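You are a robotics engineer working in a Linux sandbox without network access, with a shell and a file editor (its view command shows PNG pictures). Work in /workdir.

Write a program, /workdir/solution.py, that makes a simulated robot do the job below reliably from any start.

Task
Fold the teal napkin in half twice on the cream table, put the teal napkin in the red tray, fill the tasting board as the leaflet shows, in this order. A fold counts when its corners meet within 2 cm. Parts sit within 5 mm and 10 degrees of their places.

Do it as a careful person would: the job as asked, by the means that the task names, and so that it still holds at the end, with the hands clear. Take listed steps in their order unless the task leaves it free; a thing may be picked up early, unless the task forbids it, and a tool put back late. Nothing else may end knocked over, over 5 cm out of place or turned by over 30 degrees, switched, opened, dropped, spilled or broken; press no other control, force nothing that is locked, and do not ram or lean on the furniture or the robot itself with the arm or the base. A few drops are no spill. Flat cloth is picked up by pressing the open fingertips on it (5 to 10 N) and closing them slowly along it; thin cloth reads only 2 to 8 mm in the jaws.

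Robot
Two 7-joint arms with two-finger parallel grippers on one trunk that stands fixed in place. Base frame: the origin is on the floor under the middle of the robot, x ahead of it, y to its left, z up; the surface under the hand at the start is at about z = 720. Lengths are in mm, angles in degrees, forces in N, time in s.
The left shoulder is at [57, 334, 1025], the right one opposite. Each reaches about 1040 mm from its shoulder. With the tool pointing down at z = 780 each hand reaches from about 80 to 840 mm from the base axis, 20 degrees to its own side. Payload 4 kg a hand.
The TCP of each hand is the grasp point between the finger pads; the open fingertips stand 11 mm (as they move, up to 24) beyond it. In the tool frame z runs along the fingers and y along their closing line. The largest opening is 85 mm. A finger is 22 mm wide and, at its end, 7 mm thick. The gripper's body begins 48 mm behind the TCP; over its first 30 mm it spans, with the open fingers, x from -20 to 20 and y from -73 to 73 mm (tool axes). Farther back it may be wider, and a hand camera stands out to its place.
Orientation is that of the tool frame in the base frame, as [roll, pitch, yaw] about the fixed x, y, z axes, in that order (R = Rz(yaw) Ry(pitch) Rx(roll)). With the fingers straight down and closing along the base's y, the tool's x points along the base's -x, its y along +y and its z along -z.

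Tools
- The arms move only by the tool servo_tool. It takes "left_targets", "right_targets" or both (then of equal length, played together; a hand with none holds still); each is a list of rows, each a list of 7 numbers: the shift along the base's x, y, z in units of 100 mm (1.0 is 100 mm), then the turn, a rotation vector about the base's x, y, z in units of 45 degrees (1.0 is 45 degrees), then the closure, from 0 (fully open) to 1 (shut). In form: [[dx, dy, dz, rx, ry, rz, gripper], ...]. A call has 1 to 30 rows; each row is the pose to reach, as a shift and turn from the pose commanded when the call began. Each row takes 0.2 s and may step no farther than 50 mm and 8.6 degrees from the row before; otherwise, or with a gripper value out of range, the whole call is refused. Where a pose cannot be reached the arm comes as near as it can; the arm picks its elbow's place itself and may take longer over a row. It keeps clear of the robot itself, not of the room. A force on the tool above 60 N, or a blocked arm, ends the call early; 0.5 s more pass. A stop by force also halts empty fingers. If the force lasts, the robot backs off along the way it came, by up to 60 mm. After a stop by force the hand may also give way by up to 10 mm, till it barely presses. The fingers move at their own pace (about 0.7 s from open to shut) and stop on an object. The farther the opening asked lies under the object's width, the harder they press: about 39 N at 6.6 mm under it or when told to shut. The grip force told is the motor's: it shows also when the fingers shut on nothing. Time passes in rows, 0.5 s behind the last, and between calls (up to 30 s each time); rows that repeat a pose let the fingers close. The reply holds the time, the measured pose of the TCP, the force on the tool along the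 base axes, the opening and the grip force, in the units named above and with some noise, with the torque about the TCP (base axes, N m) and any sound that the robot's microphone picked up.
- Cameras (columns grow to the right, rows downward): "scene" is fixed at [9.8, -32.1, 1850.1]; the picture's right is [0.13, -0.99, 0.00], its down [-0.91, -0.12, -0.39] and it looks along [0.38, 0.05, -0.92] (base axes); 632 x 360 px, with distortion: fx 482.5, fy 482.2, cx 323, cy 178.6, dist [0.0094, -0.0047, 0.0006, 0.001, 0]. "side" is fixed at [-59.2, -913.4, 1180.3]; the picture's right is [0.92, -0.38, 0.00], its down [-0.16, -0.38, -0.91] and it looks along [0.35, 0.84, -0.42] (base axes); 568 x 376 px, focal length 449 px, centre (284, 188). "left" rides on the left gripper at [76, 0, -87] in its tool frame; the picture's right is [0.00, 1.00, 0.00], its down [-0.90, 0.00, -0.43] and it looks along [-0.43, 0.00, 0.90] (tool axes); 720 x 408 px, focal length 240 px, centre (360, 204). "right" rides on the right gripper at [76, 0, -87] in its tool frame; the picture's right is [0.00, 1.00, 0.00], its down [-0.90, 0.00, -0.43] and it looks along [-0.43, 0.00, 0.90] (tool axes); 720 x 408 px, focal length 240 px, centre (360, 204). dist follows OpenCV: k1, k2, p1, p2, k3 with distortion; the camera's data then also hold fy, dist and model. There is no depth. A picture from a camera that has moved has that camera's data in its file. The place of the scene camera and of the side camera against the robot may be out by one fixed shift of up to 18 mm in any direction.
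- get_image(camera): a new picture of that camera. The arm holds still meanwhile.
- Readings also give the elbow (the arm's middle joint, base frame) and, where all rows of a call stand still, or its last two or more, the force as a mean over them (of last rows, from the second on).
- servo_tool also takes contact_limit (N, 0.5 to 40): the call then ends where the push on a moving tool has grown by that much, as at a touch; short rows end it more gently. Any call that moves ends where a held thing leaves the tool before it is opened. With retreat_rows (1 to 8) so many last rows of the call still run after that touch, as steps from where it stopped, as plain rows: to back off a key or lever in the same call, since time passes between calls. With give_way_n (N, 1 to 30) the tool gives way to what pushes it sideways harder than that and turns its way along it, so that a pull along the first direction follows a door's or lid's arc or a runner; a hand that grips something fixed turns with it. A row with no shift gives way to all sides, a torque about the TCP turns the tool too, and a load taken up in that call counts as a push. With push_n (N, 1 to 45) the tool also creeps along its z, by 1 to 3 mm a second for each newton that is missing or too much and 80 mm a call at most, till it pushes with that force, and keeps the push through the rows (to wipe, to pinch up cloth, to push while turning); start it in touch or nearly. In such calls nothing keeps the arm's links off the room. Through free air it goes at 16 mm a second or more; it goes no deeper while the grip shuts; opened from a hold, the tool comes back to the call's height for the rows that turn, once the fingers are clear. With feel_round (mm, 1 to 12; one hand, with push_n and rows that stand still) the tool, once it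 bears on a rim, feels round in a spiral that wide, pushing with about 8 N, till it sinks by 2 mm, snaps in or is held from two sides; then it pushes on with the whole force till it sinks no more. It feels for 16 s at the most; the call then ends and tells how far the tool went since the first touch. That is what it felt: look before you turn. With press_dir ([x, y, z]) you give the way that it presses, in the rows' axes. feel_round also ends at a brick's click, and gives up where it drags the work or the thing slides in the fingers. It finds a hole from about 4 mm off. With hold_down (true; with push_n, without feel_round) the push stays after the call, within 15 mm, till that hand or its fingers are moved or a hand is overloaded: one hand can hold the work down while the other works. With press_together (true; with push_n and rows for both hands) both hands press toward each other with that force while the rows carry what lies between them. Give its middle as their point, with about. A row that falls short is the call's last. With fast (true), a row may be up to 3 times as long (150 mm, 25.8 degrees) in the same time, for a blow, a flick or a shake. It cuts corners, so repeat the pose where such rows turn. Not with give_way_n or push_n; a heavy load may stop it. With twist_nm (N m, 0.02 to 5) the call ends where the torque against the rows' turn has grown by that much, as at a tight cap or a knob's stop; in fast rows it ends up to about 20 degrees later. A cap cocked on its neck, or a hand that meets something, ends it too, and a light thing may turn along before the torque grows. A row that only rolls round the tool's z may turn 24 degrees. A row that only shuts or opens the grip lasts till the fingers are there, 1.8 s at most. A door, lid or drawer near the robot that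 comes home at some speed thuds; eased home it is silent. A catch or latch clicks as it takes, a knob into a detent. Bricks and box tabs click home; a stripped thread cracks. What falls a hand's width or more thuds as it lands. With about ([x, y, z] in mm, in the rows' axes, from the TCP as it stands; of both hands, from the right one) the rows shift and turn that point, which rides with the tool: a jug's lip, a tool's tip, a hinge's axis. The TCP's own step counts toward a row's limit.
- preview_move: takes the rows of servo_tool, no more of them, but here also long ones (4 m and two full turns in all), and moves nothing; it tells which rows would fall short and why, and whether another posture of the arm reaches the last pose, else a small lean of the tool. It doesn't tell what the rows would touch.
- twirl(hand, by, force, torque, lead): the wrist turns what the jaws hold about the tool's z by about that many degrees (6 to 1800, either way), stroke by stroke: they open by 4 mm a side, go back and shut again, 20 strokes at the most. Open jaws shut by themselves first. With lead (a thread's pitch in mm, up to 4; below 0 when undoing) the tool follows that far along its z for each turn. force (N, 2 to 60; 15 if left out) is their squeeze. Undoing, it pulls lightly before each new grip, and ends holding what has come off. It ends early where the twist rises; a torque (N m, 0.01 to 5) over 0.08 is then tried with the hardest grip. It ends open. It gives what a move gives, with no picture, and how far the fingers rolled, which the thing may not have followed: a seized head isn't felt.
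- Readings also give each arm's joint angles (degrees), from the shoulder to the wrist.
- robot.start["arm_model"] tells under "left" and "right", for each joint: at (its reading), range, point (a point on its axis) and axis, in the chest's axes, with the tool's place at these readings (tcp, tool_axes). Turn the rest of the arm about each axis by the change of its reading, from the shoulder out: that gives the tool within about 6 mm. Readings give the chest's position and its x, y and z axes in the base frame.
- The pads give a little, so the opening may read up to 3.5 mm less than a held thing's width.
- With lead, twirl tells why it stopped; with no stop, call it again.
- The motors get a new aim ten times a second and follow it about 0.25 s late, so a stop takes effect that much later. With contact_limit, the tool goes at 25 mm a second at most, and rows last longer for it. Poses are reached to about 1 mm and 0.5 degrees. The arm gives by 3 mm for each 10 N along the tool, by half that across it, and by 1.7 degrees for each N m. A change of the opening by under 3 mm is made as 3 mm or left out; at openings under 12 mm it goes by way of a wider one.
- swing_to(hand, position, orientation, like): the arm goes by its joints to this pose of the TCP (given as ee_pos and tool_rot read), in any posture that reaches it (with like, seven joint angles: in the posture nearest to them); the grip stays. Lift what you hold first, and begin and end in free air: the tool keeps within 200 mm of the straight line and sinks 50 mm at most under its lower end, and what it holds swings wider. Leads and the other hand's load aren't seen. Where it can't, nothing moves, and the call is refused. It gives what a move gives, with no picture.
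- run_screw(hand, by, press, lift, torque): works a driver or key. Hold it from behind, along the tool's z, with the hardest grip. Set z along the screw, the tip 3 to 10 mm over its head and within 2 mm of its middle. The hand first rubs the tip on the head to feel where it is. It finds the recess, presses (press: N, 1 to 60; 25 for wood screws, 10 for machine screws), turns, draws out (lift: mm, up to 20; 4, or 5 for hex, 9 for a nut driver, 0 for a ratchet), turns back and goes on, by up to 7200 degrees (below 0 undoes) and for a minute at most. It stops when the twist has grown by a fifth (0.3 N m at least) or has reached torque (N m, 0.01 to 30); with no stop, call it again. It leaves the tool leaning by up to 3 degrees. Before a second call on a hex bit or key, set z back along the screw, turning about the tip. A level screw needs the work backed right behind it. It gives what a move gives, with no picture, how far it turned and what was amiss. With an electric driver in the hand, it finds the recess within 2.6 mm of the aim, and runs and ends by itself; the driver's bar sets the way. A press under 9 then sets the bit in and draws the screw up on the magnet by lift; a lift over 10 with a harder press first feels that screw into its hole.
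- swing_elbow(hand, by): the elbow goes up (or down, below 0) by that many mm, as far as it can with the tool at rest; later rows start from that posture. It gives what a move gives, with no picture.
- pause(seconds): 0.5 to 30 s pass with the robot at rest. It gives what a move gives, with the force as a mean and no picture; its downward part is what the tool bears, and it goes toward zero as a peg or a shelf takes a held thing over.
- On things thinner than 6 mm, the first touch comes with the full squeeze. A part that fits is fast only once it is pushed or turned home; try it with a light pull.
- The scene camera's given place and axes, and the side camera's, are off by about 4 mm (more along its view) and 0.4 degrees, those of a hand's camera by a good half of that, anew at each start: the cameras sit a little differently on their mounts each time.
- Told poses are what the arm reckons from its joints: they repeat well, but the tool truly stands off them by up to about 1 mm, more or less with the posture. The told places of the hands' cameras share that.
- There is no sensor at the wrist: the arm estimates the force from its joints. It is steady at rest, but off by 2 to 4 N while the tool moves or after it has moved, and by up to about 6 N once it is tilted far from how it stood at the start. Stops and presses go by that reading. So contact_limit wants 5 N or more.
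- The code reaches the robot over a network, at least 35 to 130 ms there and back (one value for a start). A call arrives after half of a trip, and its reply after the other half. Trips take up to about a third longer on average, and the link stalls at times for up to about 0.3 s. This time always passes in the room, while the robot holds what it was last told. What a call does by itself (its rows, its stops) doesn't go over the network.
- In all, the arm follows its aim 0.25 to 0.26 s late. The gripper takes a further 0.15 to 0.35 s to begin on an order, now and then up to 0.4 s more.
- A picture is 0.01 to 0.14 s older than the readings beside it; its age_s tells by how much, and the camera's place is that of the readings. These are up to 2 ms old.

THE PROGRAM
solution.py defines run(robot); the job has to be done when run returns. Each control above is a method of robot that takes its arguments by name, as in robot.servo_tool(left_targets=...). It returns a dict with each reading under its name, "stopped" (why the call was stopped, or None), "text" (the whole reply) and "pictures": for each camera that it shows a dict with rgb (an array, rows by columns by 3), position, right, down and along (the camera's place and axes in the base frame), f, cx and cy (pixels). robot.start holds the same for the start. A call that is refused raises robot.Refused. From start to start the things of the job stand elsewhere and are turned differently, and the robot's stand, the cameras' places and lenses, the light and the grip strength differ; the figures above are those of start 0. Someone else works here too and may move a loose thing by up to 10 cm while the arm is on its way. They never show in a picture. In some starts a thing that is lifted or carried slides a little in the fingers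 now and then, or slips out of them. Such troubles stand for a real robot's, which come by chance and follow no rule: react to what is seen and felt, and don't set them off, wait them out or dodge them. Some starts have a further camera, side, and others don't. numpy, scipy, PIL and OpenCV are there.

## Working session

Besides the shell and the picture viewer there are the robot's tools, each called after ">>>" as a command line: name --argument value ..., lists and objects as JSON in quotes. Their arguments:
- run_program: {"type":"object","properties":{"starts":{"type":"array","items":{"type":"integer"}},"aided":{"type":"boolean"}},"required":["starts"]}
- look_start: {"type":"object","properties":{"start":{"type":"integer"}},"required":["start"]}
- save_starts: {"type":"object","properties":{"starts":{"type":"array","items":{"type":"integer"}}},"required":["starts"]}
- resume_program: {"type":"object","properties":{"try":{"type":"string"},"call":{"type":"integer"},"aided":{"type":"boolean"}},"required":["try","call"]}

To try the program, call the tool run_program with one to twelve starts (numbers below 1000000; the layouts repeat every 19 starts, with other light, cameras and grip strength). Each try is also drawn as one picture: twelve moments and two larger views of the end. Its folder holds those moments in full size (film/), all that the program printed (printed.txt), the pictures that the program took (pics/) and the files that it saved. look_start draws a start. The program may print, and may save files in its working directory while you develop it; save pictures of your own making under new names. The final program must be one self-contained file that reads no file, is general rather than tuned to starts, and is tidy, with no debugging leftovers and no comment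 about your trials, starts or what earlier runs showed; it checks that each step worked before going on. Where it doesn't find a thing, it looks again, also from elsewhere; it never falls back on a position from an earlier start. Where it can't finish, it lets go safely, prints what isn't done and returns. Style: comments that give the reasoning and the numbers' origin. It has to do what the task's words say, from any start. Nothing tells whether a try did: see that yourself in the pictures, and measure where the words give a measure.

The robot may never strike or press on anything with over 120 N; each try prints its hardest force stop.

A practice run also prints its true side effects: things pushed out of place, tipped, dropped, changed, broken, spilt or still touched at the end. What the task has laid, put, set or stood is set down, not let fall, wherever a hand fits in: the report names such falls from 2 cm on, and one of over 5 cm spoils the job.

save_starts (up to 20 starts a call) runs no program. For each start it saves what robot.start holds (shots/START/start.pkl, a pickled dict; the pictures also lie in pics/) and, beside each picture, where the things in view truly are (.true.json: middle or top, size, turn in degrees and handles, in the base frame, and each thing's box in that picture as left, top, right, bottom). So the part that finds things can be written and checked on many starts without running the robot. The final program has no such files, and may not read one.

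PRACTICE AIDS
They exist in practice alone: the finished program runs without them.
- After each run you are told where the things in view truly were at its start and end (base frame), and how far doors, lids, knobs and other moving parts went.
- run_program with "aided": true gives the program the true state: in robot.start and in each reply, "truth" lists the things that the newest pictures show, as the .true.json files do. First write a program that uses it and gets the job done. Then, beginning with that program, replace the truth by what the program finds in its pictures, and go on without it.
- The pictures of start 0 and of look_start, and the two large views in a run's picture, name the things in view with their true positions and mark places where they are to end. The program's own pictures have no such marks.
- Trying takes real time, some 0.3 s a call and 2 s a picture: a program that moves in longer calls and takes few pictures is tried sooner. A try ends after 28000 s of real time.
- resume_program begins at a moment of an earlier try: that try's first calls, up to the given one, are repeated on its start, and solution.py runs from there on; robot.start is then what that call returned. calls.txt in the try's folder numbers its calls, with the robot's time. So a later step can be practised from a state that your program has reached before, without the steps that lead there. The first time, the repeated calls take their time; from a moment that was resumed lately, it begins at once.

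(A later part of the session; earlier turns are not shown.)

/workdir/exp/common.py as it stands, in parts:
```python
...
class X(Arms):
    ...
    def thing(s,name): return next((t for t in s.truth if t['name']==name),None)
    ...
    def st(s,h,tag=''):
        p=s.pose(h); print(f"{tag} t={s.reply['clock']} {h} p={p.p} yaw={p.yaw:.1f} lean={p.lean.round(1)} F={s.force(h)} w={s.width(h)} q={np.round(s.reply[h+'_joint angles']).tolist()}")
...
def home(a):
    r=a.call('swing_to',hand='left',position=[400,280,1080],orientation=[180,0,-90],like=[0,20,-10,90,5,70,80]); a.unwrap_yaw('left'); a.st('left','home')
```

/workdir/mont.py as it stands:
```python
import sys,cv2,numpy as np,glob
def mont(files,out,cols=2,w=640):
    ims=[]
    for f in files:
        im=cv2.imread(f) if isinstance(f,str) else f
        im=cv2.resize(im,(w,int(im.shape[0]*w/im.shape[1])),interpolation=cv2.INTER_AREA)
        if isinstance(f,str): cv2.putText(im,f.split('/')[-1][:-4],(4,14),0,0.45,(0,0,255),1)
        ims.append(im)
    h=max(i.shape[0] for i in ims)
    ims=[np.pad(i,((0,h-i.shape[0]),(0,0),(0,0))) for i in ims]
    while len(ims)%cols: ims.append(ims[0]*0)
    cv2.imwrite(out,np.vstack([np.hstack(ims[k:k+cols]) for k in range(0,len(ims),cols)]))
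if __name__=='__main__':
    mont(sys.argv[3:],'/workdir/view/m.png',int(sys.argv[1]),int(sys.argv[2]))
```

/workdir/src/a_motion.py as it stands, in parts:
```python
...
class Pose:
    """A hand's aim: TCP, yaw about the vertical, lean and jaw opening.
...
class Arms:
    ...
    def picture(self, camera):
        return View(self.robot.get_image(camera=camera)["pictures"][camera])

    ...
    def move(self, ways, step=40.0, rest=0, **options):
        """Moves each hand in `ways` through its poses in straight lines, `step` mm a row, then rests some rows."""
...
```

View /workdir/view/m.png

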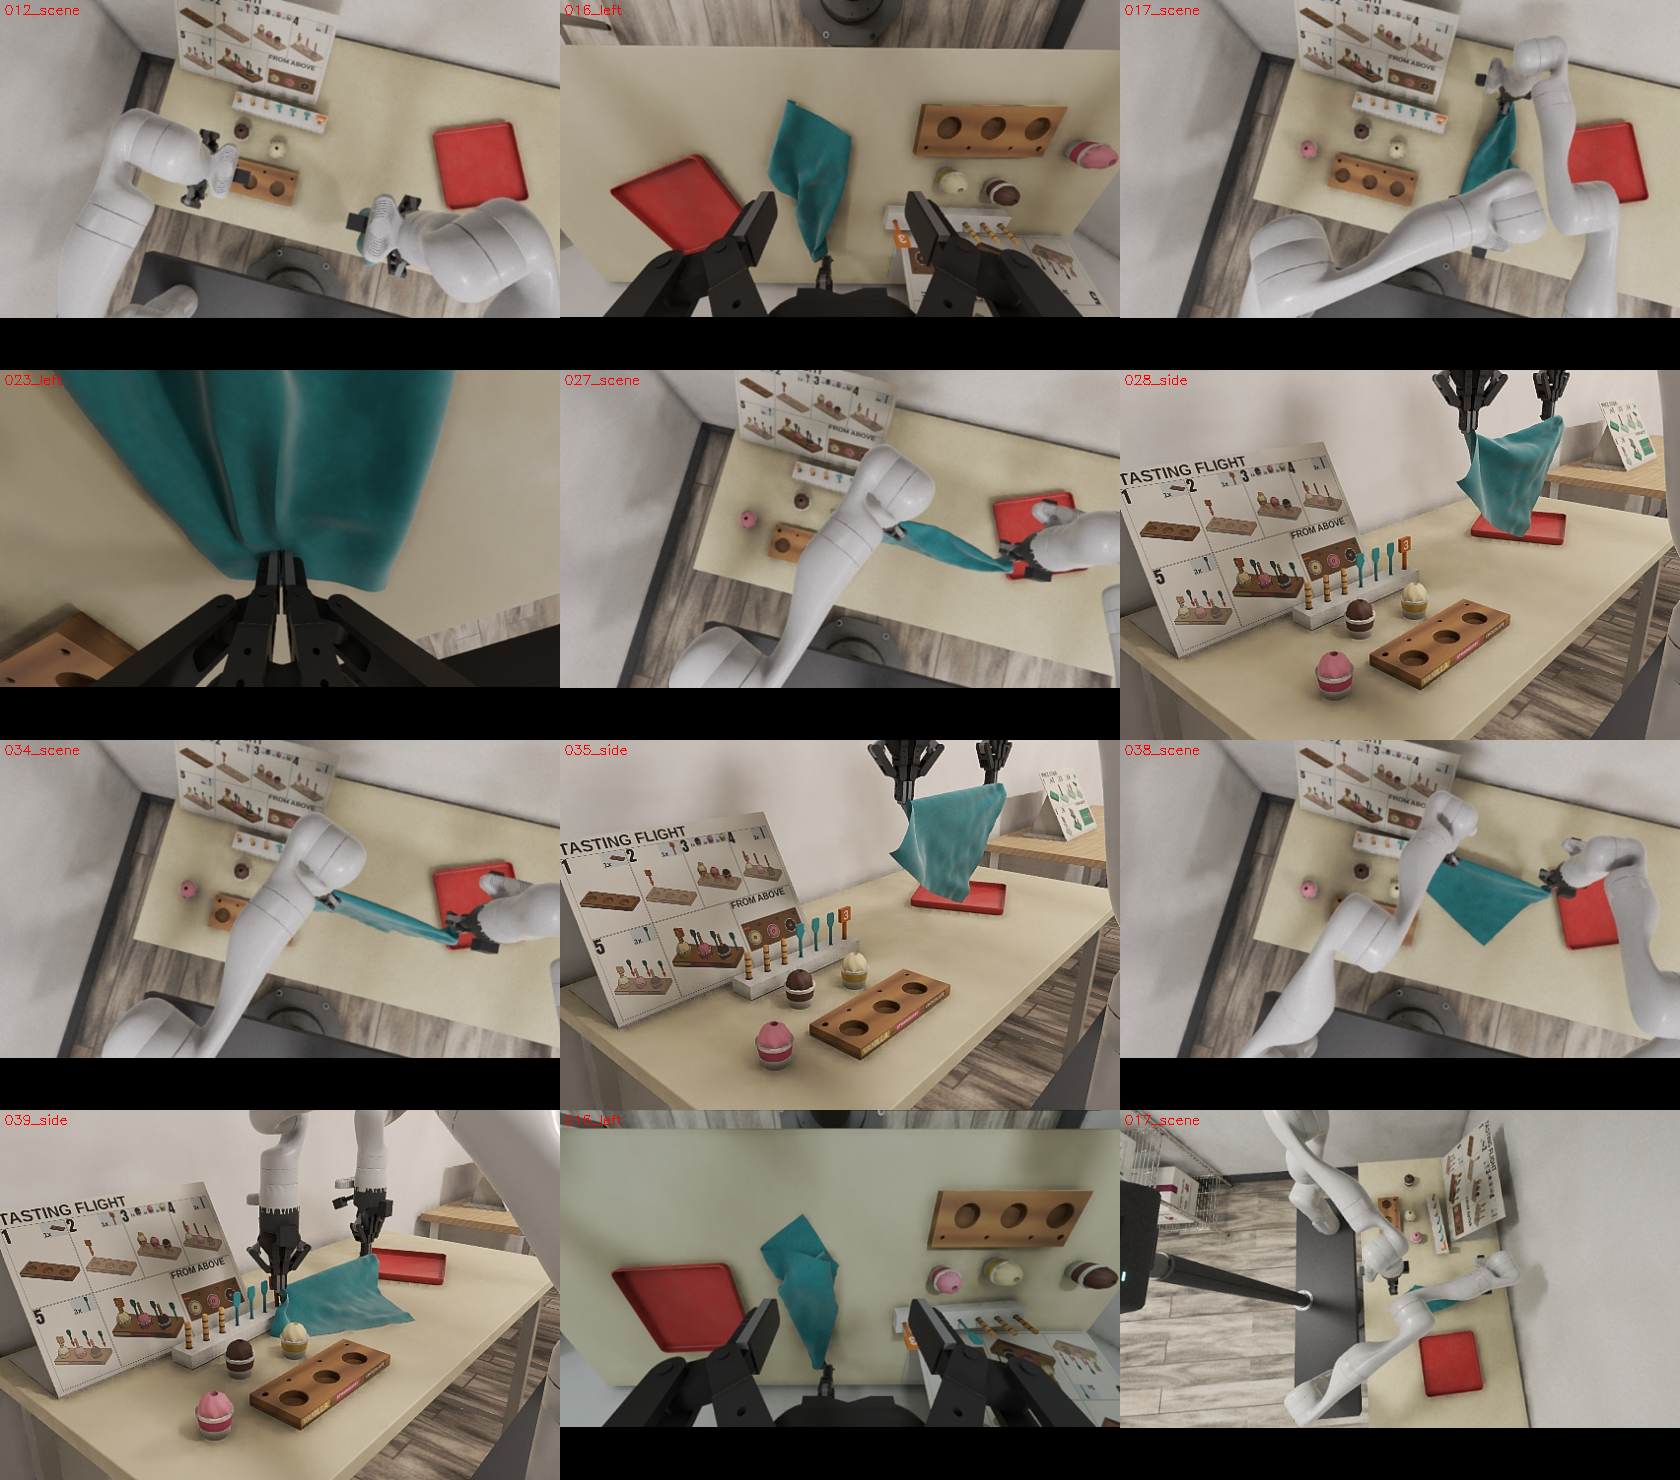

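```bash
cd /workdir; cat > exp/e3.py <<'E'
def run(robot):
    a=X(robot); home(a)
    rk=a.thing('garnish rack'); bd=a.thing('tasting board'); num=a.thing('table number'); v=a.thing('vanilla taster')
    r=np.array(rk['centre']); b=np.array(bd['centre']); n=np.array(num['centre']); v=np.array(v['centre'])
    for p in [Pose([b[0]+60,b[1]-120,1050],90),Pose([b[0]+60,b[1]+60,1050],90),Pose([n[0],n[1]-10,850],90),Pose([r[0],r[1]+70,850],90),Pose([r[0]-60,r[1]+60,860],0,(20,0)),Pose([r[0]-60,r[1]-70,860],0,(20,0)),Pose([v[0],v[1],830],0),Pose([b[0]+30,b[1]+60,800],90),Pose([b[0]+30,b[1]+60,800],0)]:
        a.move({'left':p}); a.picture('left'); a.st('left')
    for t in a.truth: print(t)
E
cat src/a_motion.py exp/common.py exp/e3.py > solution.py
```

```text
(no output)
```

>>> run_program --starts '[0]' --aided true

```text
start 0: the program ran to its end; ended at 26 s after 19 calls; force stops 0; side effects: none; picture: runs/005_start0/film.png
truly, at the start (base frame, mm): teal napkin middle [493.0, -136.0, 740.0], its own corners [[496.0, -26.0, 721.0], [550.0, -143.0, 739.0], [552.0, -195.0, 721.0], [437.0, -163.0, 721.0]], 21% lying open; cream table top [505.0, -100.0, 720.0], turned -90.0 degrees; red tray top [384.0, -403.0, 724.0], turned -84.0 degrees; vanilla taster middle [428.0, 224.0, 750.0], turned 161.0 degrees; wafer roll middle [557.0, 356.0, 762.0], turned -95.0 degrees; gelato spoon middle [547.0, 237.0, 771.0], turned -95.0 degrees; strawberry taster middle [460.0, 82.0, 750.0], turned -44.0 degrees; wafer roll middle [554.0, 317.0, 762.0], turned -95.0 degrees; gelato spoon middle [543.0, 197.0, 771.0], turned -95.0 degrees; chocolate taster middle [466.0, 393.0, 750.0], turned 99.0 degrees; wafer roll middle [550.0, 277.0, 762.0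], turned -95.0 degrees; gelato spoon middle [540.0, 157.0, 771.0], turned -95.0 degrees; table number middle [536.0, 117.0, 771.0], turned -95.0 degrees; garnish rack middle [547.0, 237.0, 734.0], turned -95.0 degrees; tasting leaflet middle [699.0, 310.0, 853.0], turned -90.0 degrees; tasting board middle [330.0, 225.0, 730.0], turned -90.0 degrees
truly, at the end (base frame, mm): teal napkin middle [493.0, -136.0, 740.0], its own corners [[496.0, -26.0, 721.0], [550.0, -143.0, 739.0], [552.0, -195.0, 721.0], [437.0, -163.0, 721.0]], 21% lying open; cream table top [505.0, -100.0, 720.0], turned -90.0 degrees; red tray top [384.0, -403.0, 724.0], turned -84.0 degrees; vanilla taster middle [428.0, 224.0, 750.0], turned 161.0 degrees; wafer roll middle [557.0, 356.0, 762.0], turned -95.0 degrees; gelato spoon middle [547.0, 237.0, 771.0], turned -95.0 degrees; strawberry taster middle [460.0, 82.0, 750.0], turned -44.0 degrees; wafer roll middle [554.0, 317.0, 762.0], turned -95.0 degrees; gelato spoon middle [543.0, 197.0, 771.0], turned -95.0 degrees; chocolate taster middle [466.0, 393.0, 750.0], turned 99.0 degrees; wafer roll middle [550.0, 277.0, 762.0], turned -95.0 degrees; gelato spoon middle [540.0, 157.0, 771.0], turned -95.0 degrees; table number middle [536.0, 117.0, 771.0], turned -95.0 degrees; tasting board middle [330.0, 225.0, 730.0], turned -90.0 degrees; garnish rack middle [547.0, 237.0, 734.0], turned -95.0 degrees; tasting leaflet middle [699.0, 310.0, 853.0], turned -90.0 degrees
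 -8.0, 132.0, 10.0, 22.0, 71.0]
 t=25.8 left p=[360.2 285.1 800. ] yaw=-0.2 lean=[0.  0.2] F=[0.1 0.  1. ] w=85.2 q=[-16.0, 31.0, -33.0, 131.0, 38.0, 28.0, 133.0]
{'name': 'teal napkin', 'centre': [493.0, -136.0, 740.0], 'corners': [[473.0, -231.0, 721.0], [559.0, -69.0, 721.0], [496.0, -26.0, 721.0], [394.0, -155.0, 721.0]], 'top_z': 778.0, 'own_corners': [[496.0, -26.0, 721.0], [550.0, -143.0, 739.0], [552.0, -195.0, 721.0], [437.0, -163.0, 721.0]], 'lies_open': 0.21}
{'name': 'cream table', 'top': [505.0, -100.0, 720.0], 'size': [1290.0, 610.0], 'yaw': -90.0}
{'name': 'red tray', 'top': [384.0, -403.0, 724.0], 'size': [224.0, 224.0], 'yaw': -84.0}
{'name': 'vanilla taster', 'centre': [428.0, 224.0, 750.0], 'size': [49.0, 49.0, 60.0], 'yaw': 161.0, 'tilt': 0, 'foot_top_z': [720.0, 780.0]}
{'name': 'wafer roll', 'centre': [557.0, 356.0, 762.0], 'size': [10.0, 10.0, 70.0], 'yaw': -95.0, 'tilt': 0, 'foot_top_z': [727.0, 797.0]}
{'name': 'gelato spoon', 'centre': [547.0, 237.0, 771.0], 'size': [18.0, 6.0, 88.0], 'yaw': -95.0, 'tilt': 0, 'foot_top_z': [727.0, 815.0]}
{'name': 'strawberry taster', 'centre': [460.0, 82.0, 750.0], 'size': [49.0, 49.0, 60.0], 'yaw': -44.0, 'tilt': 0, 'foot_top_z': [720.0, 780.0]}
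{'name': 'wafer roll', 'centre': [554.0, 317.0, 762.0], 'size': [10.0, 10.0, 70.0], 'yaw': -95.0, 'tilt': 0, 'foot_top_z': [727.0, 797.0]}
{'name': 'gelato spoon', 'centre': [543.0, 197.0, 771.0], 'size': [18.0, 6.0, 88.0], 'yaw': -95.0, 'tilt': 0, 'foot_top_z': [727.0, 815.0]}
{'name': 'chocolate taster', 'centre': [466.0, 393.0, 750.0], 'size': [49.0, 49.0, 60.0], 'yaw': 99.0, 'tilt': 0, 'foot_top_z': [720.0, 780.0]}
{'name': 'wafer roll', 'centre': [550.0, 277.0, 762.0], 'size': [10.0, 10.0, 70.0], 'yaw': -95.0, 'tilt': 0, 'foot_top_z': [727.0, 797.0]}
{'name': 'gelato spoon', 'centre': [540.0, 157.0, 771.0], 'size': [18.0, 6.0, 88.0], 'yaw': -95.0, 'tilt': 0, 'foot_top_z': [727.0, 815.0]}
{'name': 'table number', 'centre': [536.0, 117.0, 771.0], 'size': [28.0, 9.0, 88.0], 'yaw': -95.0, 'tilt': 0, 'foot_top_z': [727.0, 815.0]}
{'name': 'tasting board', 'centre': [330.0, 225.0, 730.0], 'size': [245.0, 96.0, 20.0], 'yaw': -90.0, 'tilt': 0, 'foot_top_z': [720.0, 740.0]}
{'name': 'garnish rack', 'centre': [547.0, 237.0, 734.0], 'size': [275.0, 50.0, 29.0], 'yaw': -95.0, 'tilt': 0, 'foot_top_z': [720.0, 749.0]}
{'name': 'tasting leaflet', 'centre': [699.0, 310.0, 853.0], 'size': [420.0, 193.0, 265.0], 'yaw': -90.0, 'tilt': 0, 'foot_top_z': [720.0, 985.0]}
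```

```bash
cd /workdir; python3 mont.py 2 720 $(ls runs/005_start0/pics/*.png | grep -v /000_ | sed -n '1p;3,9p')
```

```text
(no output)
```

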